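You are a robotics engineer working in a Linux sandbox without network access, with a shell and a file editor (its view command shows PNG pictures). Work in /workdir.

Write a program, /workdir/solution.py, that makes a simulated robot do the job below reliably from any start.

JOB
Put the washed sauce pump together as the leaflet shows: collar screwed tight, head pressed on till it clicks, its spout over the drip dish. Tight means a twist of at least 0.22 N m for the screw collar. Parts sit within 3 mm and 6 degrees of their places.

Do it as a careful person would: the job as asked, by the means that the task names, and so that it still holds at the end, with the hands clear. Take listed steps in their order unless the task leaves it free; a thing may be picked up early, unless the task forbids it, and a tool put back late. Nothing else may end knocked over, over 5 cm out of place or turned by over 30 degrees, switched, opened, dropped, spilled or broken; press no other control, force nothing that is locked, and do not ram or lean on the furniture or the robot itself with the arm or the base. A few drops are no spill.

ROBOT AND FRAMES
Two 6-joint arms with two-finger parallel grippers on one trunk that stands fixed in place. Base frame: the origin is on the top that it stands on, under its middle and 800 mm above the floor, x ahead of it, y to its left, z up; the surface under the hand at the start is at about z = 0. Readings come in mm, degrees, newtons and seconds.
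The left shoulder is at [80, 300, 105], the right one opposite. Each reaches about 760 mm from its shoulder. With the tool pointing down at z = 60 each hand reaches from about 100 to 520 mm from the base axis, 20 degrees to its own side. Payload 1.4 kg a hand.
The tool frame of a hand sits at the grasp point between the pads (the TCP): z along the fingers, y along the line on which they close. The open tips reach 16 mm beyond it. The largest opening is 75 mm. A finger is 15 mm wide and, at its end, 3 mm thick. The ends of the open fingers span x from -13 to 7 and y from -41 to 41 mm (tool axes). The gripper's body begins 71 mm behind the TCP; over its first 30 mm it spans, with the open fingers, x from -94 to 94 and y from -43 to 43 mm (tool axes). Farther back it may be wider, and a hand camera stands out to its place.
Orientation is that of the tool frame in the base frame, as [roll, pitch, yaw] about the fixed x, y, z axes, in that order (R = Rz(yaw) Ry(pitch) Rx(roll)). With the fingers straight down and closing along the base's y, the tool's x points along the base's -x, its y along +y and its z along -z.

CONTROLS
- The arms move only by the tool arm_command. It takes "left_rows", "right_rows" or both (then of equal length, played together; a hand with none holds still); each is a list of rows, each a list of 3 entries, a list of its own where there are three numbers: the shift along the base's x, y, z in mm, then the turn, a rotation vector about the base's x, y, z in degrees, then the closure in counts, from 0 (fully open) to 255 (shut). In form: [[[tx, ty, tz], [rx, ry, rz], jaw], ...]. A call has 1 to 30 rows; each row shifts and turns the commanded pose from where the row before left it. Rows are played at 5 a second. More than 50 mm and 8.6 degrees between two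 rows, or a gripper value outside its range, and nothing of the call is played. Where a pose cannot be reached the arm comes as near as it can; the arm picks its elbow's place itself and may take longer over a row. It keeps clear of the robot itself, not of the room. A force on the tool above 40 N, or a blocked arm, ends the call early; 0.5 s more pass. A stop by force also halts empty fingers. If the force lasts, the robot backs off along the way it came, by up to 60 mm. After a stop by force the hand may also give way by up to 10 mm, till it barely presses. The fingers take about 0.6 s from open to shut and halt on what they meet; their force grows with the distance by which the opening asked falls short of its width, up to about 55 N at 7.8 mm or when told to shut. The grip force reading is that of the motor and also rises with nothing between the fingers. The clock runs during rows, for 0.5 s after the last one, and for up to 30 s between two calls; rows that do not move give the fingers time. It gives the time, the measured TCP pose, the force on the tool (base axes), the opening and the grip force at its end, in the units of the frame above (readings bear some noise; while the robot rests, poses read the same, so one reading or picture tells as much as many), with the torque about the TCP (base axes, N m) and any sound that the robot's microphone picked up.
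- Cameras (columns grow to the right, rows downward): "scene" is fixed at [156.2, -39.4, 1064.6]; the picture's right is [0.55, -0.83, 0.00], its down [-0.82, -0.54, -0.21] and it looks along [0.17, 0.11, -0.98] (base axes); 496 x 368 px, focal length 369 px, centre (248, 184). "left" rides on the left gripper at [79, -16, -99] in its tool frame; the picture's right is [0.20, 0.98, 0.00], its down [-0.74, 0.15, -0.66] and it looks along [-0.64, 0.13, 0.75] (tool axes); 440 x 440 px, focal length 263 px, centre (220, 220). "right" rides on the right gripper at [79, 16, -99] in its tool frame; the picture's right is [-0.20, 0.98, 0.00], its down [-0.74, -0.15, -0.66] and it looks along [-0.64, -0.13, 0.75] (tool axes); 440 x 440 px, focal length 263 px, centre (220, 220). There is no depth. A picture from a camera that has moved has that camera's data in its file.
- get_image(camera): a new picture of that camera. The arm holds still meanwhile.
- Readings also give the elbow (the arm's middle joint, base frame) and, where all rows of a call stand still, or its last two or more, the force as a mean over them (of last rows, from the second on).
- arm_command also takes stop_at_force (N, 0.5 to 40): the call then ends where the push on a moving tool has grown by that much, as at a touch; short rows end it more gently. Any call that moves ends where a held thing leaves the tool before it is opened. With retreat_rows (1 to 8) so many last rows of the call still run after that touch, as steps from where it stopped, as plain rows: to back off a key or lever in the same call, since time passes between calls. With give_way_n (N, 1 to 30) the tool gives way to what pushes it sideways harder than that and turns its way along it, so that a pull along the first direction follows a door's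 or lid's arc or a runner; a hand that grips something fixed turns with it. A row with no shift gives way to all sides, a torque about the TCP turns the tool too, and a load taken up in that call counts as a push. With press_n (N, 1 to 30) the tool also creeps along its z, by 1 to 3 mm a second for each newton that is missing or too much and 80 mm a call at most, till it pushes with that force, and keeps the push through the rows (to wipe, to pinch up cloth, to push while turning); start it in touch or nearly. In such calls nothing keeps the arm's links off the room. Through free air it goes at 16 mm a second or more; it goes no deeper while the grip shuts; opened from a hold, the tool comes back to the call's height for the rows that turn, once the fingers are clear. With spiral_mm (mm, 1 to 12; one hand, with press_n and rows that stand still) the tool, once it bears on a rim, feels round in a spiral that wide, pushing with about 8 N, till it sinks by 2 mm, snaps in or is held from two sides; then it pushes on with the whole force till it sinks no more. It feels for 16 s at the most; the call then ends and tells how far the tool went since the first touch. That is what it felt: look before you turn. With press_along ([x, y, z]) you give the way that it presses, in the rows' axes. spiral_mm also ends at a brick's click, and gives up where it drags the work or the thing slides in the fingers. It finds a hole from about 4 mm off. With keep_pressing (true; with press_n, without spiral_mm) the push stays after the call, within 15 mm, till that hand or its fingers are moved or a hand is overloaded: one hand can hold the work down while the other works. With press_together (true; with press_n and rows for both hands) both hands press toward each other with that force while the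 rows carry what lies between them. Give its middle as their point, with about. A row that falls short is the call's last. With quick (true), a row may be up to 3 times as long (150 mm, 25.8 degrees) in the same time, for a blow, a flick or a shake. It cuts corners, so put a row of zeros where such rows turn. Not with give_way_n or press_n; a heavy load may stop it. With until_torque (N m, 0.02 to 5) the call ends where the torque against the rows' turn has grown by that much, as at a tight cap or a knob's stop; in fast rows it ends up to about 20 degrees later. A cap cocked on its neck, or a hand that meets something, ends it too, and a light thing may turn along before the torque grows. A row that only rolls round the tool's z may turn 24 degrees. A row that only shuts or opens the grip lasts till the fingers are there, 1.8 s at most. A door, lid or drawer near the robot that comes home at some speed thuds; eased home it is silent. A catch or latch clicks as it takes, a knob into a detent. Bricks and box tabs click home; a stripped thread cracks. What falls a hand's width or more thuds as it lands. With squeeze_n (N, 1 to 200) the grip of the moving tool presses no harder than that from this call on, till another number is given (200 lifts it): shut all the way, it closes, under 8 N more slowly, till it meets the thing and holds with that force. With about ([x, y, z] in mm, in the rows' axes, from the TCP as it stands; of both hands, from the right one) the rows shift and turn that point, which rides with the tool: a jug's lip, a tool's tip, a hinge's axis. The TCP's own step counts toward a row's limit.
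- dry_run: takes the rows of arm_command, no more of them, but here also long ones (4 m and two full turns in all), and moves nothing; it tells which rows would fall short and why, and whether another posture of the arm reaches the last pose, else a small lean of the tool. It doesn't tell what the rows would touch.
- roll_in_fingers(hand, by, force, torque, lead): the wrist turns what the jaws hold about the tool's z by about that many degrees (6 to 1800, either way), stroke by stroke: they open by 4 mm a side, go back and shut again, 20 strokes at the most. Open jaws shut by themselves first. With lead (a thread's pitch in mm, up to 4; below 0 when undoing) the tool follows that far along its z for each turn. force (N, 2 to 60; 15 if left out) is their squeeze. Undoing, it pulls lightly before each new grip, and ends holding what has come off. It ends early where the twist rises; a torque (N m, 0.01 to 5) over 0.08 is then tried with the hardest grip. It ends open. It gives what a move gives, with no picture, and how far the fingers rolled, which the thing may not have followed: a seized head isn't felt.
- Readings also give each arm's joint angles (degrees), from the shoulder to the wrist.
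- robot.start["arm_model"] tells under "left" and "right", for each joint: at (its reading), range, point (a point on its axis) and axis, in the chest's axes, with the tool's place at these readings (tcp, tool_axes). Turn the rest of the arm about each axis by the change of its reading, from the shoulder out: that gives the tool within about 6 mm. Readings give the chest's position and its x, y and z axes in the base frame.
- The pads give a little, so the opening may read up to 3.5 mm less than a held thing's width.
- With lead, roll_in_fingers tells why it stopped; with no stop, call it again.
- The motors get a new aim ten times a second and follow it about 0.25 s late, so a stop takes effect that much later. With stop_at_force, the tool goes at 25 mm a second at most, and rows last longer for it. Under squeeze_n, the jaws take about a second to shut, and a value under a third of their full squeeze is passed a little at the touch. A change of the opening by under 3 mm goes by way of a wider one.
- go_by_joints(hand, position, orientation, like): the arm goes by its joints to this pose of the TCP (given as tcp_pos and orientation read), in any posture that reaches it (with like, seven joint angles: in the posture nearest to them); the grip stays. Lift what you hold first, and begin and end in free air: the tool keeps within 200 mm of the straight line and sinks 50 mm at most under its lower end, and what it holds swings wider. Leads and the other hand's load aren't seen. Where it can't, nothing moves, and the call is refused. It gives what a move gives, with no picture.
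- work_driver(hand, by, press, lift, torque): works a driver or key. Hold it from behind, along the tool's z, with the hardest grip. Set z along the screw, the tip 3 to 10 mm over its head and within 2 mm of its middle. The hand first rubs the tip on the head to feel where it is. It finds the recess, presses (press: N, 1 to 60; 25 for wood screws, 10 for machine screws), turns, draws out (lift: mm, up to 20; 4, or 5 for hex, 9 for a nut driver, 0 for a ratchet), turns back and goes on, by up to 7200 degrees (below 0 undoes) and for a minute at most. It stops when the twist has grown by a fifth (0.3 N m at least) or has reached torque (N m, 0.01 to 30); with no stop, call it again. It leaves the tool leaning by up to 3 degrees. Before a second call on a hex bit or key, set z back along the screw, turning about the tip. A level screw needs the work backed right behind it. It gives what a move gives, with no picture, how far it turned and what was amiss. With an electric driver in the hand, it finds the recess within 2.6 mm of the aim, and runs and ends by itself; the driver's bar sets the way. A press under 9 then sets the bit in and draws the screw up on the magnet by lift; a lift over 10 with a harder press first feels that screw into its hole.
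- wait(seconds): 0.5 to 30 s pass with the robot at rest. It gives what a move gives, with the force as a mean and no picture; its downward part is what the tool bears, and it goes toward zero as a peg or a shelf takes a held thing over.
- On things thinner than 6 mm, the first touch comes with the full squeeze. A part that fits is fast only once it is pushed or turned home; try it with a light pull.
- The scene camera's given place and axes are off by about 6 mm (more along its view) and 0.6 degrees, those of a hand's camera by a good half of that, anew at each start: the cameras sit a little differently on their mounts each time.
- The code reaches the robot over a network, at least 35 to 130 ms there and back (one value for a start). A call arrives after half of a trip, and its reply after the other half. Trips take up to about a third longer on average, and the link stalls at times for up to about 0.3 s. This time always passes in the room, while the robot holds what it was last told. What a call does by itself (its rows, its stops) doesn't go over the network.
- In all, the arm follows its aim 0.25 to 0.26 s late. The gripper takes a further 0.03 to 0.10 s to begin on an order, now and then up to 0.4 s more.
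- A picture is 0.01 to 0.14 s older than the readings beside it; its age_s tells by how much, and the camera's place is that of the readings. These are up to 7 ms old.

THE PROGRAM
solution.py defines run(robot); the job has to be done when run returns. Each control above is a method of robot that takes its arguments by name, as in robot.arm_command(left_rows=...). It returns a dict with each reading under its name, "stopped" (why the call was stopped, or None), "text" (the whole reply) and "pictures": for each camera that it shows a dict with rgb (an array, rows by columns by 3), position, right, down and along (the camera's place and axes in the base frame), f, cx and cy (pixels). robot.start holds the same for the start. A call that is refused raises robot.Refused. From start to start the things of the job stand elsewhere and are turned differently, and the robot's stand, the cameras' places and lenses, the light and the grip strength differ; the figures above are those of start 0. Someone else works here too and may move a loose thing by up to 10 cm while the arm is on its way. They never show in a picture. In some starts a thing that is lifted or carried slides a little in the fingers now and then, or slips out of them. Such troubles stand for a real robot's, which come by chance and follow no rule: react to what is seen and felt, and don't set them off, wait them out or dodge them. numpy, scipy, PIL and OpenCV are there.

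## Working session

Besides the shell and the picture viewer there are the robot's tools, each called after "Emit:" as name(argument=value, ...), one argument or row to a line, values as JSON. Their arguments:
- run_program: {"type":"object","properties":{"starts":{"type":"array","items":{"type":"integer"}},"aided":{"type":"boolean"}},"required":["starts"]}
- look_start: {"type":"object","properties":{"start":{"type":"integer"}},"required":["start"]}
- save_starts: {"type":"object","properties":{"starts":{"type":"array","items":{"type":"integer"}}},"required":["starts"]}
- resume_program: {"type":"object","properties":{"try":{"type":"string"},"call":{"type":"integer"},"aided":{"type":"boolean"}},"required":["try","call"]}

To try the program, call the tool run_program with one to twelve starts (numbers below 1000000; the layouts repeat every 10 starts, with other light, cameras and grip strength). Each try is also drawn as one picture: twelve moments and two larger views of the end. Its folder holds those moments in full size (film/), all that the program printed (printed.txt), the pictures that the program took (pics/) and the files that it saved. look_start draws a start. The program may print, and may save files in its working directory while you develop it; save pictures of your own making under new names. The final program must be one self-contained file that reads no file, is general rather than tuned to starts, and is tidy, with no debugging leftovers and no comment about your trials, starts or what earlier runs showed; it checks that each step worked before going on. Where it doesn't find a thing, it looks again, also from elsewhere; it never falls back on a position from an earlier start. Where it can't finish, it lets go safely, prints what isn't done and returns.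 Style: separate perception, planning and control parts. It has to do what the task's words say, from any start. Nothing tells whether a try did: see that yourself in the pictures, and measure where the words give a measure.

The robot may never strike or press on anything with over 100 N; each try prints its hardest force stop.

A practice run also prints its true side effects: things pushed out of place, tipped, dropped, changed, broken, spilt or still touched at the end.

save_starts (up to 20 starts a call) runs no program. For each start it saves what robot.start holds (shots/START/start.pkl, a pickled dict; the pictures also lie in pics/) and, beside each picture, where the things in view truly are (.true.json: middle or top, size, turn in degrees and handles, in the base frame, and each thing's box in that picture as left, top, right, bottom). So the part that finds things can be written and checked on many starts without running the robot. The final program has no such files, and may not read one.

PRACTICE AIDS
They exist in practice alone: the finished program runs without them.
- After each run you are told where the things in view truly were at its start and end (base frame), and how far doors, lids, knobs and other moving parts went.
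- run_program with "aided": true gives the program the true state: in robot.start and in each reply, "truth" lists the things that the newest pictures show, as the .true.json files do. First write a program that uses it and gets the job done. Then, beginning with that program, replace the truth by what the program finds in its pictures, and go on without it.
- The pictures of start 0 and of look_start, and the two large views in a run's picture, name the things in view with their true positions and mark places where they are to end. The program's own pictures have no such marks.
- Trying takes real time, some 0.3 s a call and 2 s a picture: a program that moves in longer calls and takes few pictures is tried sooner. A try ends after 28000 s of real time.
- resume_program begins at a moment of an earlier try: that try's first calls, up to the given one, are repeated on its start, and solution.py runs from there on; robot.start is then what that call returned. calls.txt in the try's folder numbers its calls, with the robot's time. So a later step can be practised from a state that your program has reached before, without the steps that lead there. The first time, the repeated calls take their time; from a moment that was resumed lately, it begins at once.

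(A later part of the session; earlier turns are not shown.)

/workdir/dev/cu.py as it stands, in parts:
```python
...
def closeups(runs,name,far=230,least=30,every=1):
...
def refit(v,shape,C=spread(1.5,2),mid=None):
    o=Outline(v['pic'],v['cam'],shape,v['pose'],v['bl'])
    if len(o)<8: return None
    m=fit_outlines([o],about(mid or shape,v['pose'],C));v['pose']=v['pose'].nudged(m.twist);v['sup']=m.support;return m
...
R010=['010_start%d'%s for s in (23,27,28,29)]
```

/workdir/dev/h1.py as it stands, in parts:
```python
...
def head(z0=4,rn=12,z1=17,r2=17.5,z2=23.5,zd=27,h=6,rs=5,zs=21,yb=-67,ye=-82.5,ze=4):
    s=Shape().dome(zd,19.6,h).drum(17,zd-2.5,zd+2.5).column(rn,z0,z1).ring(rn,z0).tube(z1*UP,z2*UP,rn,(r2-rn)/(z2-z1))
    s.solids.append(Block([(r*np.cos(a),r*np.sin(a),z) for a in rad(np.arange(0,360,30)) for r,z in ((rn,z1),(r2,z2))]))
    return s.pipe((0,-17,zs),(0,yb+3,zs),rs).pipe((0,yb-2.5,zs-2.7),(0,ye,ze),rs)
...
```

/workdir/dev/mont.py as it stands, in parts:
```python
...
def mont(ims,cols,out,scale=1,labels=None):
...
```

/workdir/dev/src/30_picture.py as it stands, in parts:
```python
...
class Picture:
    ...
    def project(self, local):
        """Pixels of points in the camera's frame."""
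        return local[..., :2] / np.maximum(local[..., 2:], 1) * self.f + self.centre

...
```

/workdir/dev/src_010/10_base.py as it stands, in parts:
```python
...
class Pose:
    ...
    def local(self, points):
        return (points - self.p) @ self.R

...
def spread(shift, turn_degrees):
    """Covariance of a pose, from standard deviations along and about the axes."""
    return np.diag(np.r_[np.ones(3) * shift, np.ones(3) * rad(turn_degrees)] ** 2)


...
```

```bash
cd /workdir/dev; cat src/80_job.py
```

```text
# =====================================================================================
# The job
# =====================================================================================

class GiveUp(Trouble):
    """Trying again would not help."""


class Lost(Trouble):
    """A thing is not where it was thought to be."""

    def __init__(self, name):
        super().__init__(f"the {name} is not where it was")
        self.name = name


@dataclass
class Hold:
    """A part in a hand, on its way to a seat in the frame of `base` (None: the table)."""
    belief: Belief
    name: str
    hand: str
    grip: Grip
    base: str = None
    seat: Pose = None
    over_stem: bool = False

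    def seat_pose(self):
        """The seat's place, with the axes of the base; for a part that goes over the stem, right below its top."""
        seat = self.belief.pose(self.base) @ Pose(self.seat.p)
        if self.over_stem:
            seat = seat @ Pose(seat.local(self.belief.pose("piston")(STEM_TOP * UP)) * (1, 1, 0))
        return seat

    def tool_at(self, height):
        """The tool pose that has the part so far above its seat."""
        return self.seat_pose() @ Pose(height * UP, self.seat.R) @ self.belief.value[self.name].inv()

    def offset(self):
        return self.seat_pose().inv() @ self.belief.pose(self.name) @ Pose(R=self.seat.R.T)

    def gripped(self):
        return self.grip.width - 6 < self.belief.gaps[self.hand] < self.grip.width + 3

    def upsets(self):
        """How the part may have slid between the pads, and how the stand may have been pushed."""
        return {self.name: (spread((3, 0.3, 3), (1, 6, 1)), self.grip.height * UP), **STAND_UPSET}


STAND_UPSET = {"stand": (spread((4, 4, 0.7), (0.7, 0.7, 3)), (0, 0, 0))}
TIGHTENING, TIGHT_READING = 0.5, 0.33


class Job:
    def __init__(self, robot):
        self.robot, self.hold = robot, None
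        scene = robot.start["pictures"]["scene"]
        axes = Rotation.from_matrix(np.c_[scene["right"], scene["down"], scene["along"]]).as_matrix()
        self.belief = Belief({hand: read_joints(robot.start, hand) for hand in HANDS}, Pose(scene["position"], axes))
        self.arms = Arms(robot, self.belief)

    # ---------------------------------------------------------------------- looking

    def look(self, camera, upsets=None):
        return self.belief.look(self.arms.shoot(camera).picture(), upsets)

    def tour(self, views, floor):
        """Takes a picture from each (hand, readings) that can be got to, one arm after the other."""
        shots = []
        for hand in HANDS:
            postures = [q for viewer, q in views if viewer == hand]
            if postures:
                self.arms.park(other_hand(hand), floor)
            while postures:
                postures.sort(key=lambda q: -norm((q - self.belief.joints[hand]) * JOINT_EFFORT))
                with suppress(NoWay):
                    self.arms.travel(hand, postures.pop(), FULL_OPENING, floor)
                    shots.append(self.arms.shoot(hand))
        return shots

    def survey(self):
        """Finds the board, the arms' errors, the stand and the parts."""
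        belief, start = self.belief, self.robot.start["pictures"]
        for hand in HANDS:
            belief.see_fingers(Picture(hand, start[hand], start[hand]["rgb"]))
        for hand in HANDS:
            self.arms.rise(hand)
        shots = [self.arms.shoot("scene")]
        if not find_board(belief, shots[0]):
            raise Trouble("the drying board does not show")
        rim = belief.pose("board")(BOARD_PLATE.outline(UP)[0][::3])
        overviews = {hand: plan_survey(belief, [hand], rim, 3, SURVEY_Z, (260, 420), 0) for hand in HANDS}
        for view in overviews["left"]:
            for shot in self.tour([view], SURVEY_Z):
                belief.see_board_roughly(shot.board_picture())
                shots.append(shot)
        closer = plan_survey(belief, HANDS, work_area(belief, 20), 12, SURVEY_Z, (170, 320), 0)
        survey = Survey(belief, shots + self.tour(overviews["right"] + closer, SURVEY_Z))
        survey.calibrate()
        for name in survey.find(SOUGHT, work_area(belief, TILE)):
            self.search(name)

    def search(self, name):
        """Looks for a thing anew: near where it last was, if that is known, and then everywhere."""
        belief, floor, last = self.belief, SURVEY_Z, None
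        if name in belief.value:
            last = belief.pose(name).p
            floor = max([floor] + [belief.pose(thing)(SHAPES[thing].cloud)[:, 2].max() for thing in belief.things()
                                   if belief.root(thing) == name == "stand"])
            belief.drop(name)
        hands = [hand for hand in HANDS if self.hold is None or hand != self.hold.hand]
        for seed, (around, count) in enumerate(((last, 6), (None, 12), (None, 16))):
            views = plan_survey(belief, hands, work_area(belief, 20, around), count, floor, (170, floor + 170), seed + 1)
            survey = Survey(belief, self.tour(views, floor) + [self.arms.shoot("scene")])
            if not survey.find([name], work_area(belief, TILE, around)):
                return
        raise GiveUp(f"the {name} cannot be found")

    def watch(self, hold, *cameras):
        """Looks at the held part, and at the stand if that is where it goes."""
        self.belief.loosen(hold.name, spread((0.3, 0.1, 0.3), (0.2, 0.5, 0.2)), hold.grip.height * UP)
        seen = [self.look(camera, hold.upsets()) for camera in cameras]
        verdicts = [looked.get(name) for looked in seen for name in ("stand", "lid") if self.belief.root(name) == "stand"]
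        if hold.base and len(cameras) > 1 and False in verdicts and not any(verdicts):
            raise Lost("stand")

    # ---------------------------------------------------------------------- picking

    def pick(self, name, grasp):
        belief, arms, hand, grip = self.belief, self.arms, grasp.hand, grasp.grip
        upsets = {name: (spread((4, 4, 0.5), (0.5, 0.5, 4)), SHAPES[name].middle)}
        arms.park(other_hand(hand))
        arms.travel(hand, belief.readings_for(hand, backed(belief.pose(name) @ grasp.tool, STAND_OFF)), grip.opening)
        belief.loosen(name, spread((0.7, 0.7, 0.3), 0.3), SHAPES[name].middle)
        self.confirm(name, hand, upsets)
        arms.steer(hand, backed(belief.pose(name) @ grasp.tool, 22))
        self.confirm(name, hand, upsets)
        tool = belief.pose(name) @ grasp.tool
        arms.creep(hand, tool, 5)
        for _ in range(2):
            if norm(tool.p - belief.pose(hand).p) > 1.3:
                arms.correct(hand, tool)
        arms.jaws(hand, grip.width + 6, grip.width, grip.width - 6, 0, 0)
        hold = Hold(belief, name, hand, grip)
        if not hold.gripped():
            arms.jaws(hand, grip.opening, grip.opening)
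            arms.creep(hand, backed(arms.told(hand), STAND_OFF), 8)
            raise Lost(name)
        self.clasp(hold)
        arms.creep(hand, arms.told(hand).moved(LIFT * UP), 8)
        self.watch(hold, hand)

    def confirm(self, name, hand, upsets):
        """Measures a loose part from the hand that is about to take it. Raises Lost if it has gone."""
        picture = self.arms.shoot(hand).picture()
        if not self.belief.look(picture, upsets)[name] and \
                shows(View(picture, self.belief, name), name, self.belief.pose(name)) is False:
            raise Lost(name)

    def clasp(self, hold):
        """The pads have centred the part between them and, if its sides are flat, squared it up."""
        belief, name, grip, point = self.belief, hold.name, hold.grip, hold.grip.height * UP
        self.hold = hold
        belief.attach(name, hold.hand)
        belief.loosen(name, spread((0.6, 3, 0.4), (3, 1, 3) if grip.flat else 1), point)
        held, J = belief.value[name], np.zeros((6, len(belief.P)))
        J[:, belief.slot[name]] = carry_twist(held.R @ point)
        belief.measure(J[1], -held(point)[1], [0.35])
        for axis in [2] * grip.flat + [int(grip.across[1] < 0.1)] * (name == "dish"):
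            direction = belief.value[name].R[:, axis]
            belief.measure(np.cross(direction, (0, 1, 0)) @ J[3:], -direction[1], [rad(0.7)])

    # ---------------------------------------------------------------------- placing

    def bring(self, hold, base, seat, entry, drop, symmetry):
        """Carries the part to above its seat, turned the way that suits the arm best."""
        belief, hand = self.belief, hold.hand
        seats = seat @ Pose(np.zeros((symmetry, 3)), spin(2, HEADINGS[::ROUND // symmetry]))
        tools = belief.pose(base) @ seats @ belief.value[hold.name].inv()
        merits = place_merits(Room(belief, hand, [hold.name], other_arm=False), hold.grip, tools,
                              belief.pose(base).axis, entry, drop) - 30 * tools.R[:, 2, 1] ** 2
        if not np.isfinite(merits.max()):
            raise NoWay(f"the {hold.name} cannot be put in place as it is held")
        hold.base, hold.seat, hold.over_stem = base, seats[merits.argmax()], bool(base) and PARTS[hold.name].over_stem
        self.arms.park(other_hand(hand))
        self.arms.travel(hand, belief.readings_for(hand, hold.tool_at(entry + HOVER + 12)))

    def post_observer(self, hold, entry, drop):
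        """Sets the other hand's camera to look at the seat from the side. Gives the cameras that can see it."""
        belief, hand, other = self.belief, hold.hand, other_hand(hold.hand)
        target = hold.seat_pose()(max(entry, drop) * UP + (0, 0, 5))
        own = unit((belief.pose(hand + " camera").p - target)[:2])
        tools = [hold.tool_at(entry + HOVER + 12), hold.tool_at(drop), backed(hold.tool_at(drop), 35)]

        def prefer(away):
            return -2.5 * np.abs(unit(away[:, :2]) @ own) - 3 * np.abs(away[:, 2] - 0.45)

        screens = [(shape, at) for shape, at, _ in belief.blockers(other, hold.name)
                   if shape.distance(at.local(target)) > 3 and norm(at.p - belief.pose(other).p) > 1]
        busy = [arm_balls(hand, inverse(hand, tool)[0], FULL_OPENING) for tool in tools]
        with suppress(NoWay):
            self.arms.travel(other, plan_view(belief, other, target, prefer, busy, screens), FULL_OPENING)
            return hand, other
        return hand, "scene"

    def align(self, hold, height, cameras):
        """Holds the part right above its seat."""
        for turn in range(5):
            self.arms.steer(hold.hand, hold.tool_at(height))
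            if turn == 0:
                self.watch(hold, *cameras)
            offset = hold.offset()
            if norm(offset.p[:2]) < 0.7 and norm(log(offset.R)) < rad(1.2):
                return

    def sink(self, hold, height, enough, step=2.5):
        """Lowers the part toward `height`; tells whether it got down to `enough`."""
        axis = hold.seat_pose().axis
        self.arms.creep(hold.hand, hold.tool_at(height), step)
        for _ in range(2):
            if hold.offset().p[2] > enough:
                self.arms.correct(hold.hand, hold.tool_at(height).moved(-axis), np.eye(3) - 0.7 * np.outer(axis, axis))
        return hold.offset().p[2] <= enough

    def circle(self, hold, height, enough):
        """Feels for the opening in widening circles, bearing lightly on its rim."""
        middle = forward(hold.hand, self.belief.readings_for(hold.hand, hold.tool_at(height)))
        round_trip = spin(2, np.linspace(0, 2 * np.pi, 11))[:, :, 0] @ hold.seat_pose().R.T
        for radius in (2.5, 4, 5.5):
            q = inverse(hold.hand, middle.moved(radius * round_trip))[0]
            self.arms.play(hold.hand, np.vstack([q, q[:-1].mean(0)]))
            if hold.offset().p[2] <= enough:
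                return True
        return False

    def enter(self, hold, entry, drop, cameras):
        """Gets the part past the rim that it meets at `entry`."""
        depth = max(entry - 8, drop - 2)
        for attempt in range(4):
            self.align(hold, entry + HOVER, cameras)
            if self.sink(hold, depth, entry - 4) or (attempt and self.circle(hold, depth - 2, entry - 4)):
                return
            self.watch(hold, *cameras)
            self.belief.loosen(hold.base, spread(0.4, 0.2))
            self.arms.creep(hold.hand, hold.tool_at(entry + HOVER), 5)
        raise Trouble(f"the {hold.name} does not go in")

    def release(self, hold):
        belief, arms, hand = self.belief, self.arms, hold.hand
        belief.attach(hold.name, hold.base)
        self.hold = None
        arms.jaws(hand, *np.minimum(hold.grip.width + np.array([-3, 1, 5, 10, 22, 22]), FULL_OPENING))
        arms.creep(hand, backed(belief.pose(hand), 35), 8)

    def insert(self, hold):
        belief, name, part = self.belief, hold.name, PARTS[hold.name]
        self.bring(hold, part.base, Pose(part.seat), part.entry, part.drop, part.symmetry)
        belief.loosen("stand", spread(0.3, 0.15))
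        cameras = self.post_observer(hold, part.entry, part.drop)
        self.watch(hold, *cameras)
        if part.drop > part.entry:
            self.align(hold, part.drop + HOVER, cameras)
            self.sink(hold, part.drop, part.drop + 2)
        else:
            self.enter(hold, part.entry, part.drop, cameras)
            hold.over_stem = name == "head"
            if name == "head":
                self.press_head(hold, cameras)
            elif part.drop:
                self.sink(hold, part.drop, part.drop + 3, 4)
            else:
                self.sink(hold, -5, 2, 3)
        self.watch(hold, *cameras)
        self.release(hold)
        belief.loosen("stand", spread(0.5, 0.3))
        if name == "collar":
            belief.put("piston", Pose(PARTS["piston"].seat), spread((0.5, 0.5, 1.5), (1.2, 1.2, 0)), "barrel")
        self.check_seat(hold, cameras)

    def check_seat(self, hold, cameras):
        """Sees where the part has come to rest. Raises Trouble if that is not its seat."""
        belief, name = self.belief, hold.name
        if name in ("ball", "spring"):
            belief.drop(name)
            return
        if PARTS[name].drop:
            belief.put(name, hold.seat, spread((0.5, 0.5, 3), (1, 1, 0)), hold.base)
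        tilt = 3 if name == "piston" else 1
        belief.loosen(name, spread((0.7, 0.7, 1.5), (tilt, tilt, 1)), (0, 0, 6))
        upsets = {name: (spread((2, 2, 7), 3), SHAPES[name].middle), **STAND_UPSET}
        seen = [self.look(camera, upsets)[name] for camera in cameras]
        if False in seen and not any(seen):
            belief.attach(name, None)
            raise Lost(name)
        offset = hold.offset()
        if np.abs(offset.p).max() > 3.5 or norm(log(offset.R)) > rad(9 if name == "piston" else 4.5):
            belief.attach(name, None)
            raise Trouble(f"the {name} does not sit right")

    def set_down(self, hold, spot):
        self.bring(hold, None, spot, 6, 0, ROUND if PARTS[hold.name].symmetry == ROUND else 1)
        self.align(hold, HOVER + 3, [hold.hand])
        self.sink(hold, -2, 1)
        self.release(hold)
        self.belief.loosen(hold.name, spread((1.5, 1.5, 1), (2, 2, 3)), SHAPES[hold.name].middle)
        self.look(hold.hand)

    # ---------------------------------------------------------------------- collar and head

    def screw_collar(self):
        belief, arms, grip = self.belief, self.arms, PARTS["collar"].grips[0]
        hand, lean, first, last = plan_strokes(belief, grip)

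        def tool(heading, sunk=0.0):
            axis = belief.pose("lid") @ Pose((0, 0, belief.value["collar"].p[2] - sunk))
            R = tool_axes(heading, lean)
            return axis @ Pose(grip.height * UP - R @ (grip.pad_x, 0, grip.bite), R)

        def arc(a, b, sunk=0.0):
            return np.array([belief.readings_for(hand, tool(a + t * (b - a), sunk))
                             for t in eased(abs(b - a) / rad(7.5))])

        def heading():
            local = belief.pose("lid").R.T @ belief.pose(hand).R[:, 1]
            return last + wrap(np.arctan2(-local[0], local[1]) - last)

        arms.park(other_hand(hand))
        arms.travel(hand, belief.readings_for(hand, backed(tool(first), 35)), FULL_OPENING)
        self.look(hand, STAND_UPSET)
        arms.steer(hand, tool(first))
        tight = False
        for _ in range(int(rad(2200) / (first - last))):
            arms.jaws(hand, grip.width + 6, 0, 0)
            arms.play(hand, belief.readings_for(hand, tool(first, 6))[None])
            try:
                arms.play(hand, arc(first, last, 6), until_torque=0.3)
            except Stopped:
                tight = self.tighten(hand, heading)
            belief.loosen("stand", spread(0.5, (0.2, 0.2, 1)))
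            belief.loosen("collar", spread((0.3, 0.3, 1), (0.5, 0.5, 0)))
            self.look(hand, {"stand": (spread((6, 6, 0.5), (0.5, 0.5, 15)), (*PAN_AT, 0))})
            arms.jaws(hand, grip.width, FULL_OPENING, FULL_OPENING)
            if tight:
                break
            arms.settle(hand, arc(heading(), first))
        arms.creep(hand, backed(belief.pose(hand), 35), 8)
        self.look(hand, STAND_UPSET)
        if not tight or belief.value["collar"].p[2] > COLLAR_TIGHT_Z + 3.5:
            raise Trouble("the collar does not screw down")

    def tighten(self, hand, heading):
        """Twists the collar with a known torque. Tells whether it withstands that, as measured."""
        axis, middle = self.belief.pose("lid").axis, self.belief.pose("collar")(12 * UP)
        for _ in range(4):
            before = heading()
            self.arms.bear(hand, middle, -2 * axis, -TIGHTENING * axis)
            twist = abs(self.arms.reply[hand + "_wrist_torque"] @ axis)
            if before - heading() < rad(1) and twist > TIGHT_READING:
                self.arms.bear(hand, middle)
                return True
        self.arms.bear(hand, middle)
        return False

    def press_head(self, hold, cameras):
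        """Presses harder and harder along the stem till the head clicks."""
        arms, axis = self.arms, hold.seat_pose().axis
        self.sink(hold, HEAD_CATCH - 4, HEAD_CATCH + 2)
        for force in (6, 12, 16, 20, 24, 28):
            arms.bear(hold.hand, self.belief.pose("head")(15 * UP), -force * axis)
            if arms.reply.get("heard"):
                break
        clicked = bool(arms.reply.get("heard"))
        arms.bear(hold.hand, self.belief.pose("head")(15 * UP))
        if not clicked:
            raise Trouble("the head does not click")

    # ---------------------------------------------------------------------- the whole

    def fit(self, name):
        """Gets one part onto its seat, by way of a stopover if need be, and tries anew after a mishap."""
        failed, mishaps = [], 0
        for _ in range(10):
            grasp = spot = None
            try:
                if self.hold is None:
                    grasp, spot = plan_transfer(self.belief, name, failed)
                    self.pick(name, grasp)
                if spot is None:
                    return self.insert(self.hold)
                self.set_down(self.hold, spot)
            except GiveUp:
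                raise
            except Trouble as trouble:
                mishaps += 1
                if mishaps > 2:
                    raise
                failed += [grasp] * (grasp is not None)
                self.recover(trouble)
        raise GiveUp(f"the {name} cannot be got into place")

    def recover(self, trouble):
        hold = self.hold
        if hold is not None and not hold.gripped():
            self.belief.attach(hold.name, None)
            self.hold, trouble = None, Lost(hold.name)
        if isinstance(trouble, Lost):
            self.search(trouble.name)
        elif hold is not None:
            self.arms.creep(hold.hand, self.belief.pose(hold.hand).moved(20 * UP), 8)

    def run(self):
        self.survey()
        for name in PARTS:
            self.fit(name)
            if name == "collar":
                self.screw_collar()
        for hand in HANDS:
            self.arms.park(hand)


def run(robot):
    try:
        Job(robot).run()
    except Trouble as trouble:
        print("Not done:", trouble)
```

```bash
cd /workdir/dev; cat wrap.py build.sh t.sh ov.py cu.py h1.py lib.py util.py ed.py fakeall.sh; wc -l fake.py
```

```text
# ---- development wrapper ----
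import os, pickle, time, traceback
class Tape:
    def __init__(s, robot):
        s.r, s.start, s.Refused, s.n, s.truth = robot, robot.start, robot.Refused, 0, {}
        s.f = open('tape.pkl', 'wb'); os.makedirs('raw', exist_ok=True); s.t = 0; s.keep('start', {}, robot.start)
    def keep(s, name, k, o):
        for x in o.get('truth', []): s.truth[x['name']] = x
        s.t = o.get('t', s.t); lean = dict(o, pictures={})
        for c, p in o['pictures'].items():
            cv2.imwrite('raw/%03d_%s.png' % (s.n, c), p['rgb'][..., ::-1]); lean['pictures'][c] = {a: b for a, b in p.items() if a != 'rgb'}
        pickle.dump((name, k, lean), s.f); s.f.flush()
    def __getattr__(s, name):
        def call(**k):
            s.n += 1; o = getattr(s.r, name)(**k); s.keep(name, k, o); return o
        return call
class Dev:
    quiet = False; depth = 0; out = None; job = None
def say(*a):
    print('%3d %4.0f ' % (Dev.job.robot.n, Dev.job.robot.t) + ' ' * Dev.depth + ' '.join(str(x) for x in a), file=Dev.out, flush=True)
def fmt(v, d=1): return '(' + ' '.join('%.*f' % (d, x) for x in np.ravel(v)) + ')'
def pfmt(p): return fmt(p.p) + fmt(np.degrees(log(swing(UP, p.axis)))[:2]) + '%.0f' % np.degrees(p.yaw)
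def brief(x):
    if isinstance(x, Hold): return x.name + ('' if x.seat is None or Dev.job.belief.parent[x.name] not in HANDS else '@' + pfmt(x.offset()))
    if isinstance(x, Grasp): return '%s m%.1f w%.0f b%.0f lean%.0f' % (x.hand, x.merit, x.grip.width, x.grip.bite, np.degrees(np.arctan2(x.tool.R[2, 0], -x.tool.R[2, 2])))
    if isinstance(x, Pose): return pfmt(x)
    if isinstance(x, (float, np.floating)): return '%.2f' % x
    if isinstance(x, (str, int, bool, np.bool_, type(None))): return str(x)
    if isinstance(x, tuple): return '[' + ','.join(brief(y) for y in x) + ']'
    return '.'
def trace(owner, name):
    f = getattr(owner, name) if owner else globals()[name]
    def g(*a, **k):
        say(name, *[brief(x) for x in a[1:]]); Dev.depth += 1; t = time.process_time()
        try: r = f(*a, **k)
        except Exception as e: say('!!', type(e).__name__, e); raise
        finally: Dev.depth -= 1
        if r is not None and brief(r) != '.' or any(isinstance(x, Hold) for x in a): say('->', name, brief(r), *[brief(x) for x in a if isinstance(x, Hold)], '' if owner else '%.1fs' % (time.process_time() - t))
        return r
    setattr(owner, name, g) if owner else globals().__setitem__(name, g)
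def instrument():
    for n, f in list(vars(Job).items()):
        if callable(f) and n not in ('__init__', 'look', 'watch', 'run', 'clasp', 'confirm'): trace(Job, n)
    for n in ('plan_transfer', 'plan_strokes', 'locate', 'plan_view'): trace(None, n)
    shows0, find0 = shows, Survey.find
    def shows1(*a):
        r = shows0(*a); say('shows', a[1], r); return r
    def find(S, *a):
        Dev.quiet = True
        try: return find0(S, *a)
        finally: Dev.quiet = False; truth_state()
    globals()['shows'], Survey.find = shows1, find
    cal0 = Survey.calibrate
    def cal(S): Dev.quiet = True; cal0(S)
    Survey.calibrate = cal
    look0, play0 = Belief.look, Arms.play
    def look(B, pic, upsets=None):
        if B is not Dev.job.belief or Dev.quiet: return look0(B, pic, upsets)
        before = {n: B.value[n] for n in B.things()}; seen = look0(B, pic, upsets); n = Dev.job.robot.n
        mv = {k: B.value[k].twist_from(v) for k, v in before.items()}
        say('look', pic.camera[0], ' '.join(k[:4] + (':%.2f/%d' % (m.support, m.count) if m else ':NO') + ('~' + fmt(np.r_[mv[k][:3], np.degrees(norm(mv[k][3:]))]) if m and (norm(mv[k][:3]) > 1 or norm(mv[k][3:]) > .02) else '') for k, m in seen.items() if m is not None))
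        if hasattr(pic, 'rgb'):
            cv2.imwrite('ov/%03d_%s.jpg' % (n, pic.camera), overlay(pic, B, seen), [1, 82])
            pickle.dump({k: v for k, v in vars(B).items() if k != 'P'} | {'value': {k: (v.p, v.R) if isinstance(v, Pose) else v for k, v in B.value.items()}, 'seen': {k: m and (m.support, m.count) for k, m in seen.items()}}, open('ov/%03d_%s.pkl' % (n, pic.camera), 'wb'))
        return seen
    def play(A, hand, postures, openings=None, **k):
        try: play0(A, hand, postures, openings, **k)
        finally:
            r = A.reply; e = forward(hand, A.belief.joints[hand]).twist_from(forward(hand, postures[-1])); snd = r.get('sound') or r.get('sounds') or r.get('heard') or ''
            say('.', hand[0], len(postures), 'at', fmt(A.belief.pose(hand).p), 'lag', fmt(e[:3]), fmt(np.degrees(e[3:])), 'F', fmt(r[hand + '_wrist_force']), 'T', fmt(r[hand + '_wrist_torque'], 2), 'gap', r[hand + '_finger_gap'], r[hand + '_finger_force'], k or '', r['stopped'] or '', snd, *[w for w in ('click', 'thud', 'crack') if w in r['text']])
    Belief.look, Arms.play = look, play
def truth_state():
    B = Dev.job.belief
    for x in Dev.job.robot.truth.values():
        n = TN.get(x['name'])
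        if n and n in B.things() and 'size' in x:
            c = B.pose(n)((0, -33.5 if n == 'head' else 0, x['size'][2] / 2))
            say('  truth', n, x['centre'], x['yaw'], x['tilt'], 'belief off', fmt(c - x['centre']), 'rel', pfmt(B.value[n]))
        elif n: say('  truth', n, x['centre'], x.get('yaw'), x.get('tilt'))
def dev_run(robot):
    os.makedirs('ov', exist_ok=True); Dev.out = open('trace.txt', 'w'); tape = Tape(robot)
    instrument(); init0, fit0 = Job.__init__, Job.fit
    def init(job, r): Dev.job = job; init0(job, r)
    def fit(job, name):
        fit0(job, name); truth_state()
    Job.__init__, Job.fit = init, fit
    try: real_run(tape)
    except Exception: say(traceback.format_exc()); print(traceback.format_exc()[-300:])
    truth_state(); say('END cpu', time.process_time())
real_run, run = run, dev_run
cd /workdir/dev
if [ "$1" = final ]; then cat src/[0-9]*.py > ../solution.py
else (cat src/[0-9]*.py util.py; echo "AIDED_INIT=${1:-0}"; cat wrap.py $2) > ../solution.py; fi
# t.sh RUN_START from to [width]
awk -v a=$2 -v b=$3 '$1>=a && $1<=b' /workdir/runs/$1/trace.txt | grep -v "truth\|-> release\|plan_view\|-> bring\|-> post_\| post_obs" | sed 's/^ *\([0-9]*\) *[0-9]* */\1 /; s/ T ([^)]*)//' | cut -c1-${4:-150}
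import cv2,sys,glob
from mont import mont
# ov.py RUN cols scale x0,y0,x1,y1 n n n
r=sys.argv[1];x0,y0,x1,y1=map(int,sys.argv[4].split(','))
f=[glob.glob('/workdir/runs/%s/ov/%03d_*.jpg'%(r,int(n)))[0] for n in sys.argv[5:]]
mont([cv2.imread(x)[y0:y1,x0:x1] for x in f],int(sys.argv[2]),'/workdir/dev/v/a.png',float(sys.argv[3]),[x.split('/')[-1][:-4] for x in f])
"""Close-up data: beliefs saved by the wrapper with their raw pictures."""
from tp import *
_T={}
def frames(run):
    if run not in _T: _T[run]=tape(run)
    for f in sorted(glob.glob(f'/workdir/runs/{run}/ov/*.pkl')):
        n,cam=os.path.basename(f)[:-4].split('_');yield int(n),cam
def belief_at(run,n,cam):
    d=pickle.load(open(f'/workdir/runs/{run}/ov/%03d_{cam}.pkl'%n,'rb'));B=object.__new__(Belief);vars(B).update(d)
    B.value={k:Pose(*v) if isinstance(v,tuple) else v for k,v in d['value'].items()};m=max(s.stop for s in B.slot.values());B.P=np.zeros((m,m));return B
def picture_at(run,n,cam):
    if run not in _T: _T[run]=tape(run)
    rgb=cv2.imread(f'/workdir/runs/{run}/raw/%03d_{cam}.png'%n)[...,::-1].copy()
    return Picture(cam,_T[run][n][2]['pictures'][cam],rgb)
def closeups(runs,name,far=230,least=30,every=1):
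    o=[]
    for run in runs:
        k=0
        for n,cam in frames(run):
            B=belief_at(run,n,cam)
            if cam=='scene' or name not in B.things(): continue
            c=B.pose(cam+' camera');p=B.pose(name);l=c.local(p(SHAPES[name].middle))
            if norm(l)>far or l[2]<30 or np.abs(l[:2]/l[2]).max()>1.0: continue
            k+=1
            if k%every: continue
            pic=picture_at(run,n,cam);bl=B.blockers(cam,name)
            if len(Outline(pic,c,SHAPES[name],p,bl))>=least: o.append(dict(id=run[-2:]+'/%d'%n,pic=pic,cam=c,pose=p,bl=bl,B=B))
    return o
def about(shape,pose,C): A=carry_twist(-pose.R@shape.middle);return A@C@A.T
def refit(v,shape,C=spread(1.5,2),mid=None):
    o=Outline(v['pic'],v['cam'],shape,v['pose'],v['bl'])
    if len(o)<8: return None
    m=fit_outlines([o],about(mid or shape,v['pose'],C));v['pose']=v['pose'].nudged(m.twist);v['sup']=m.support;return m
def crop(v,shape,size=300,name=None,pad=1.15):
    o=Outline(v['pic'],v['cam'],shape,v['pose'],v['bl']);px=o.place(np.zeros(6))[0];_,_,off,tr=o.edges(np.zeros(6),1.5)
    c=(px.min(0)+px.max(0))/2;k=size/(pad*np.ptp(px,axis=0).max()+6);M=np.array([[-k,0,size/2+k*c[0]],[0,-k,size/2+k*c[1]]])
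    im=cv2.warpAffine((255*(v['pic'].rgb[...,::-1]/255)**.7).astype(np.uint8),M,(size,size),flags=cv2.INTER_CUBIC)
    for p,g in zip(px@M[:,:2].T+M[:,2],(tr>0)&(abs(off)<.9)): cv2.circle(im,tuple(int(x*16) for x in p),18,(0,255,0) if g else (255,0,255),-1,cv2.LINE_AA,4)
    cv2.putText(im,v['id']+' %.2f'%v.get('sup',0),(3,14),0,.45,(0,255,255),1,cv2.LINE_AA);return im
R010=['010_start%d'%s for s in (23,27,28,29)]
from cu import *
def head(z0=4,rn=12,z1=17,r2=17.5,z2=23.5,zd=27,h=6,rs=5,zs=21,yb=-67,ye=-82.5,ze=4):
    s=Shape().dome(zd,19.6,h).drum(17,zd-2.5,zd+2.5).column(rn,z0,z1).ring(rn,z0).tube(z1*UP,z2*UP,rn,(r2-rn)/(z2-z1))
    s.solids.append(Block([(r*np.cos(a),r*np.sin(a),z) for a in rad(np.arange(0,360,30)) for r,z in ((rn,z1),(r2,z2))]))
    return s.pipe((0,-17,zs),(0,yb+3,zs),rs).pipe((0,yb-2.5,zs-2.7),(0,ye,ze),rs)
if __name__=='__main__':
    V=closeups(R010,'head',210,45);print([v['id'] for v in V])
    V=[v for v in V if not(v['id'][:2]=='23' and int(v['id'][3:])>400)];s=head()
    for v in V:
        for _ in range(2): refit(v,s,spread(2.5,3))
    V=V[::max(1,len(V)//15)][:15]
    mont([crop(v,s,310) for v in V],5,'v/a.png')
import glob,sys,pickle,time,os
os.environ.setdefault('OMP_NUM_THREADS','1');os.environ.setdefault('OPENBLAS_NUM_THREADS','1')
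sys.path.insert(0,'/workdir/dev')
for _f in sorted(glob.glob('/workdir/dev/src/[0-9]*.py')): exec(compile(open(_f).read(),_f,'exec'))
exec(compile(open('/workdir/dev/util.py').read(),'/workdir/dev/util.py','exec'))
from mont import mont
np.set_printoptions(precision=2,suppress=True,linewidth=170)
TN={'pump drying board':'board','sauce pump stand':'stand','drip dish':'dish','pump lid':'lid','pump barrel':'barrel','valve ball':'ball','return spring':'spring','piston':'piston','screw collar':'collar','pump head':'head'}
def truth_pose(x):
    n=TN[x['name']];R=spin(2,rad(x['yaw']));c=np.array(x['centre'],float)
    off=np.array([0,33.5 if n=='head' else 0,-x['size'][2]/2])
    if n=='ball':R=np.eye(3)
    return Pose(c+R@off,R)
def given_camera(p):
    u,_,w=np.linalg.svd(np.c_[p['right'],p['down'],p['along']]);return Pose(p['position'],u@w)
def overlay(pic,B,seen=None,k=2,gamma=.7):
    im=cv2.resize((255*(pic.rgb[...,::-1]/255)**gamma).astype(np.uint8),None,fx=k,fy=k,interpolation=cv2.INTER_CUBIC)
    cam=B.pose(pic.camera+' camera')
    def dots(o,col):
        if len(o):
            for p in o.place(np.zeros(6))[0]: cv2.circle(im,tuple(int(v) for v in((p+.5)*k-.5)*16),13,col,-1,cv2.LINE_AA,4)
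    for n in B.things():
        s=(seen or {}).get(n)
        dots(Outline(pic,cam,SHAPES[n],B.pose(n),B.blockers(pic.camera,n)),(0,255,0) if s else (0,0,255) if s is False else (0,200,255))
    if pic.camera in HANDS: dots(Outline(pic,cam,finger_outline(B.gaps[pic.camera]),B.pose(pic.camera),[]),(255,255,0))
    return im
def sub(p,*pairs):
    p='/workdir/dev/src/'+p if '/' not in p and p[0].isdigit() else p
    s=open(p).read()
    for a,b in zip(pairs[::2],pairs[1::2]):
        assert a in s,(p,a)
        s=s.replace(a,b)
    open(p,'w').write(s)
def cut(p,a,b,new):
    p='/workdir/dev/src/'+p if '/' not in p and p[0].isdigit() else p
    s=open(p).read();i=s.index(a);j=s.index(b,i) if b else len(s)
    open(p,'w').write(s[:i]+new+s[j:])
cd /workdir/dev; sh build.sh 0
for s in 0 2 4 6 8; do python3 fake.py $s; done > /tmp/a0 2>&1 & for s in 1 3 5 7 9; do python3 fake.py $s; done > /tmp/a1 2>&1; wait; cat /tmp/a0 /tmp/a1 | tr '\n' '|'; echo
for s in 0 1 2 3 4 5 6 7 8 9; do echo $s $(grep -h "plan_transfer \[\|fit \|!!\|post_observer \[.*scene" /tmp/fake$s/trace.txt | cut -c9- | sed 's/-> plan_transfer//; s/,None//; s/[0-9.]*s$//; s/,(.*\]/ SPOT]/; s/fit //;s/left/L/;s/right/R/;s/ w[0-9]* b[0-9]*//; s/-> post_ob.*/NOOBS/;s/ lean/ /' | uniq); done
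49 fake.py
```

```bash
cd /workdir/dev; cat fake.py t_find.py mont.py tp.py; ls ../runs/010_start27; ls ../runs/010_start27/raw | wc -l; free -m; df -h /workdir
```

```text
"""Kinematic stand-in: perfect arms, every look succeeds. Catches crashes and planning dead ends."""
import sys,os
os.environ['OPENBLAS_NUM_THREADS']='1'
s=int(sys.argv[1]);os.makedirs(f'/tmp/fake{s}',exist_ok=True);os.chdir(f'/tmp/fake{s}')
exec(compile(open('/workdir/solution.py').read(),'/workdir/solution.py','exec'))
import glob,json
d=pickle.load(open(f'/workdir/shots/{s}/start.pkl','rb'));T={}
for f in glob.glob(f'/workdir/shots/{s}/pics/*.true.json')+glob.glob(f'/workdir/shots/{(s+10)%20}/pics/*.true.json'):
    for x in json.load(open(f))['things']:T.setdefault(x['name'],x)
T.setdefault('valve ball',dict(name='valve ball',centre=[317,-47,55],size=[14,14,14],yaw=0,tilt=0))
d['truth']=list(T.values())
class Fake:
    Refused=RuntimeError;start=d
    def __init__(s): s.r=dict(d,pictures={},truth=[]);s.c={h:forward(h,read_joints(d,h)) for h in HANDS};s.pics=0
    def get_image(s,camera): s.pics+=1;return dict(pictures={camera:d['pictures'][camera]})
    def arm_command(s,**k):
        s.r=dict(s.r)
        for h in HANDS:
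            rows=k.get(h+'_rows',[]);assert len(rows)<=30
            for t,w,j in rows:
                assert norm(t)<=50 and norm(w)<=8.6 and 0<=j<=255 and isinstance(j,int),(t,w,j)
                s.c[h]=s.c[h].nudged(np.r_[t,rad(w)]);assert inverse(h,s.c[h])[1]>-.06,('limit',np.degrees(inverse(h,s.c[h])[0]));s.r['t']+=.2
                g=75*(1-j/255);B=Dev.job.belief
                for n in PARTS:
                    for gr in PARTS[n].grips:
                        if n in B.value and norm(B.pose(n)(gr.height*UP)-B.pose(h)((gr.pad_x,0,gr.bite)))<5 and (n!='dish' or abs(B.pose(n).R[:,int(gr.width<60)]@B.pose(h).R[:,1])>.8): g=max(g,gr.width-1)
                s.r[h+'_finger_gap']=round(g,1)
            s.r[h+'_tcp_pos']=s.c[h].p.tolist();s.r[h+'_orientation']=Rotation.from_matrix(s.c[h].R).as_euler('xyz',degrees=True).tolist()
        s.r['t']+=.6;return s.r
fit_outlines=lambda o,C,t=0:Match(np.zeros(6),np.eye(6)*1e-3,np.zeros(6),.9,10,sum(map(len,o)))
import glob
def _locate(views,board,name,tiles):
    p=pickle.load(open('/workdir/dev/found_start%d.pkl'%(s%10),'rb'))[name]
    return 1,Pose(*p)
locate=_locate;shows=lambda *a:None;Survey.views=lambda S:[];Survey.calibrate=lambda S:0
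def find_board(B,shot): B.put('board',Pose(*pickle.load(open('/workdir/dev/found_start%d.pkl'%(s%10),'rb'))['board']),spread(1,1));return True
_chk=Job.check_seat
def _check(j,h,c): j.belief.value[h.name]=Pose(h.seat.p,h.seat.R);_chk(j,h,c)
Job.check_seat=_check
_scr=Job.screw_collar
def _screw(j):
    j.belief.value['collar'].p[2]=18
    try:_scr(j)
    except Trouble as e:
        if 'screw down' not in str(e): raise
Job.screw_collar=_screw
Arms.bear=lambda A,*a:A.reply.update(heard='snap')
overlay=lambda *a:np.zeros((4,4,3),np.uint8);cv2.imwrite=lambda *a:0
r=Fake();run(r);print(s,'t',round(r.r['t']),'pics',r.pics,'calls',Dev.job.robot.n,'cpu',round(time.process_time()))
from crops import *
loc0=locate
def locate(views,board,name,tiles):
    t0=time.time();r=loc0(views,board,name,tiles);R[name]=r[0],time.time()-t0;return r
import lib;lib.locate=locate
for run in (RUNS[int(sys.argv[1])::2] if len(sys.argv)<3 else ['009_start'+a for a in sys.argv[2:]]):
    B,first,shots,tr=load(run);t0=time.time();R={}
    for h in HANDS: B.see_fingers(first[h].picture())
    B.read(shots[0].joints,shots[0].gaps);find_board(B,shots[0])
    S=Survey(B,shots);S.calibrate();S.views()
    b=B.pose('board').p;tiles=[b+(x,y,0) for x in np.arange(-110,200,60) for y in np.arange(-310,240,60)]
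    miss=S.find(['stand'],[t for t in tiles if t[1]<b[1]-150])+S.find(list(SOUGHT)[1:],tiles)
    G=truth_pose(tr['board'])@B.pose('board').inv();o=[]
    for n in SOUGHT:
        if n in miss: o.append('%s MISSING %.2f'%(n,R[n][0]));continue
        p=G@B.pose(n);x=tr[n];c=p((0,-33.5 if n=='head' else 0,x['size'][2]/2))
        o.append('%s %.2f%s t%.0f/%d'%(n[:3],R[n][0],fmt(c-x['centre'],0),np.degrees(np.arccos(p.axis[2])),x['tilt']*(n!='ball'))+('' if n in ROUND_PARTS else ' y%.0f'%np.degrees(wrap(p.yaw-rad(x['yaw']),np.pi if n in('lid','dish') else 2*np.pi))))
    pickle.dump({n:((G@B.pose(n)).p,(G@B.pose(n)).R) for n in B.things()},open("found_%s.pkl"%run[4:],"wb"));sup={n:[] for n in SHAPES}
    for i,pic in enumerate(S.replay(S.shots,S.pictures)):
        seen=B.look(pic);cv2.imwrite('/tmp/f_%s_%02d.png'%(run[4:],i),overlay(pic,B,seen))
        for n,m in seen.items():
            if m is not None: sup[n].append(m.support if m else 0)
    print(run[9:],'%.0fs'%(time.time()-t0),' '.join(o));print('     ',' '.join('%s %d/%d %.2f'%(n[:3],sum(np.array(v)>0),len(v),np.mean([a for a in v if a] or [0])) for n,v in sup.items()),flush=True)
import cv2,sys,numpy as np
def mont(ims,cols,out,scale=1,labels=None):
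    o=[]
    for i,im in enumerate(ims):
        if isinstance(im,str): im=cv2.imread(im)
        if scale!=1: im=cv2.resize(im,None,fx=scale,fy=scale,interpolation=cv2.INTER_CUBIC if scale>1 else cv2.INTER_AREA)
        im=np.ascontiguousarray(im).copy()
        if labels: cv2.putText(im,str(labels[i]),(3,14),0,0.45,(255,0,255),1,cv2.LINE_AA)
        o.append(im)
    H=max(i.shape[0] for i in o);W=max(i.shape[1] for i in o)
    o=[cv2.copyMakeBorder(i,0,H-i.shape[0],0,W-i.shape[1],0) for i in o]
    while len(o)%cols:o.append(np.zeros_like(o[0]))
    cv2.imwrite(out,np.vstack([np.hstack(o[i:i+cols]) for i in range(0,len(o),cols)]))
if __name__=='__main__':
    f=sys.argv[3:];mont(f,int(sys.argv[1]),'/workdir/dev/v/a.png',float(sys.argv[2]),[x.split('/')[-1][:-4] for x in f])
from lib import *
def tape(run):
    f=open(f'/workdir/runs/{run}/tape.pkl','rb');o=[]
    while True:
        try:o.append(pickle.load(f))
        except EOFError:return o
def commanded(T):
    """(index, hand, q_cmd, reply, kwargs) by summing the rows."""
    c={h:forward(h,read_joints(T[0][2],h)) for h in HANDS};o=[]
    for i,(n,k,r) in enumerate(T):
        for h in HANDS:
            if h+'_rows' in k:
                for t,w,j in k[h+'_rows']:c[h]=c[h].nudged(np.r_[t,rad(w)])
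                if r['stopped'] or 'press_n' in k:c[h]=forward(h,read_joints(r,h))
                else:o.append((i,h,inverse(h,c[h])[0],r,k))
    return o
def jac(h,q):
    p,a,t=chain(h,q);return np.vstack([np.cross(a,t.p-p).T/1000,a.T])
calls.txt
film
film.png
ov
pics
printed.txt
raw
solution.py
tape.pkl
trace.txt
175
               total        used        free      shared  buff/cache   available
Mem:            3984         363        3463          13         383        3620
Swap:              0           0           0
Filesystem      Size  Used Avail Use% Mounted on
/dev/vda        252G  3.9G   78G   5% /
```

```bash
cd /workdir/dev; cat > h2.py <<'E'
from cu import *
from h1 import head
V=closeups(R010,'head',210,45);print([v['id'] for v in V])
V=[v for v in V if not(v['id'][:2]=='23' and int(v['id'][3:])>400)];s=head()
for v in V:
    for _ in range(2): refit(v,s,spread(2.5,3))
pickle.dump([(v['id'],v['pose'].p,v['pose'].R) for v in V],open('/tmp/hv.pkl','wb'))
V=V[::max(1,len(V)//6)][:6]
def raw(v,size=460):
    l=v['cam'].local(v['pose'](np.array([[0,0,20.]])))[0];c=v['pic'].project(l);k=size/(70*v['pic'].f/l[2]);M=np.array([[-k,0,size/2+k*c[0]],[0,-k,size/2+k*c[1]]])
    im=cv2.warpAffine((255*(v['pic'].rgb[...,::-1]/255)**.6).astype(np.uint8),M,(size,size),flags=cv2.INTER_CUBIC);cv2.putText(im,v['id'],(3,14),0,.45,(0,255,255),1,cv2.LINE_AA);return im
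mont([raw(v) for v in V],3,'v/a.png')
E
python3 h2.py
```

```text
['23/46', '23/223', '23/225', '23/230', '23/364', '23/366', '23/372', '23/375', '23/378', '23/386', '23/390', '23/406', '23/409', '23/417', '23/421', '23/429', '23/433', '23/441', '23/445', '23/457', '23/464', '23/467', '23/474', '23/478', '23/490', '23/494', '23/504', '23/508', '23/518', '27/92', '27/94', '27/100', '27/171', '27/385', '27/387', '27/393', '27/396', '27/399', '27/410', '27/414', '28/46', '28/73', '28/77', '28/148', '28/218', '29/46', '29/53', '29/59', '29/88', '29/90', '29/95', '29/184', '29/190']
```

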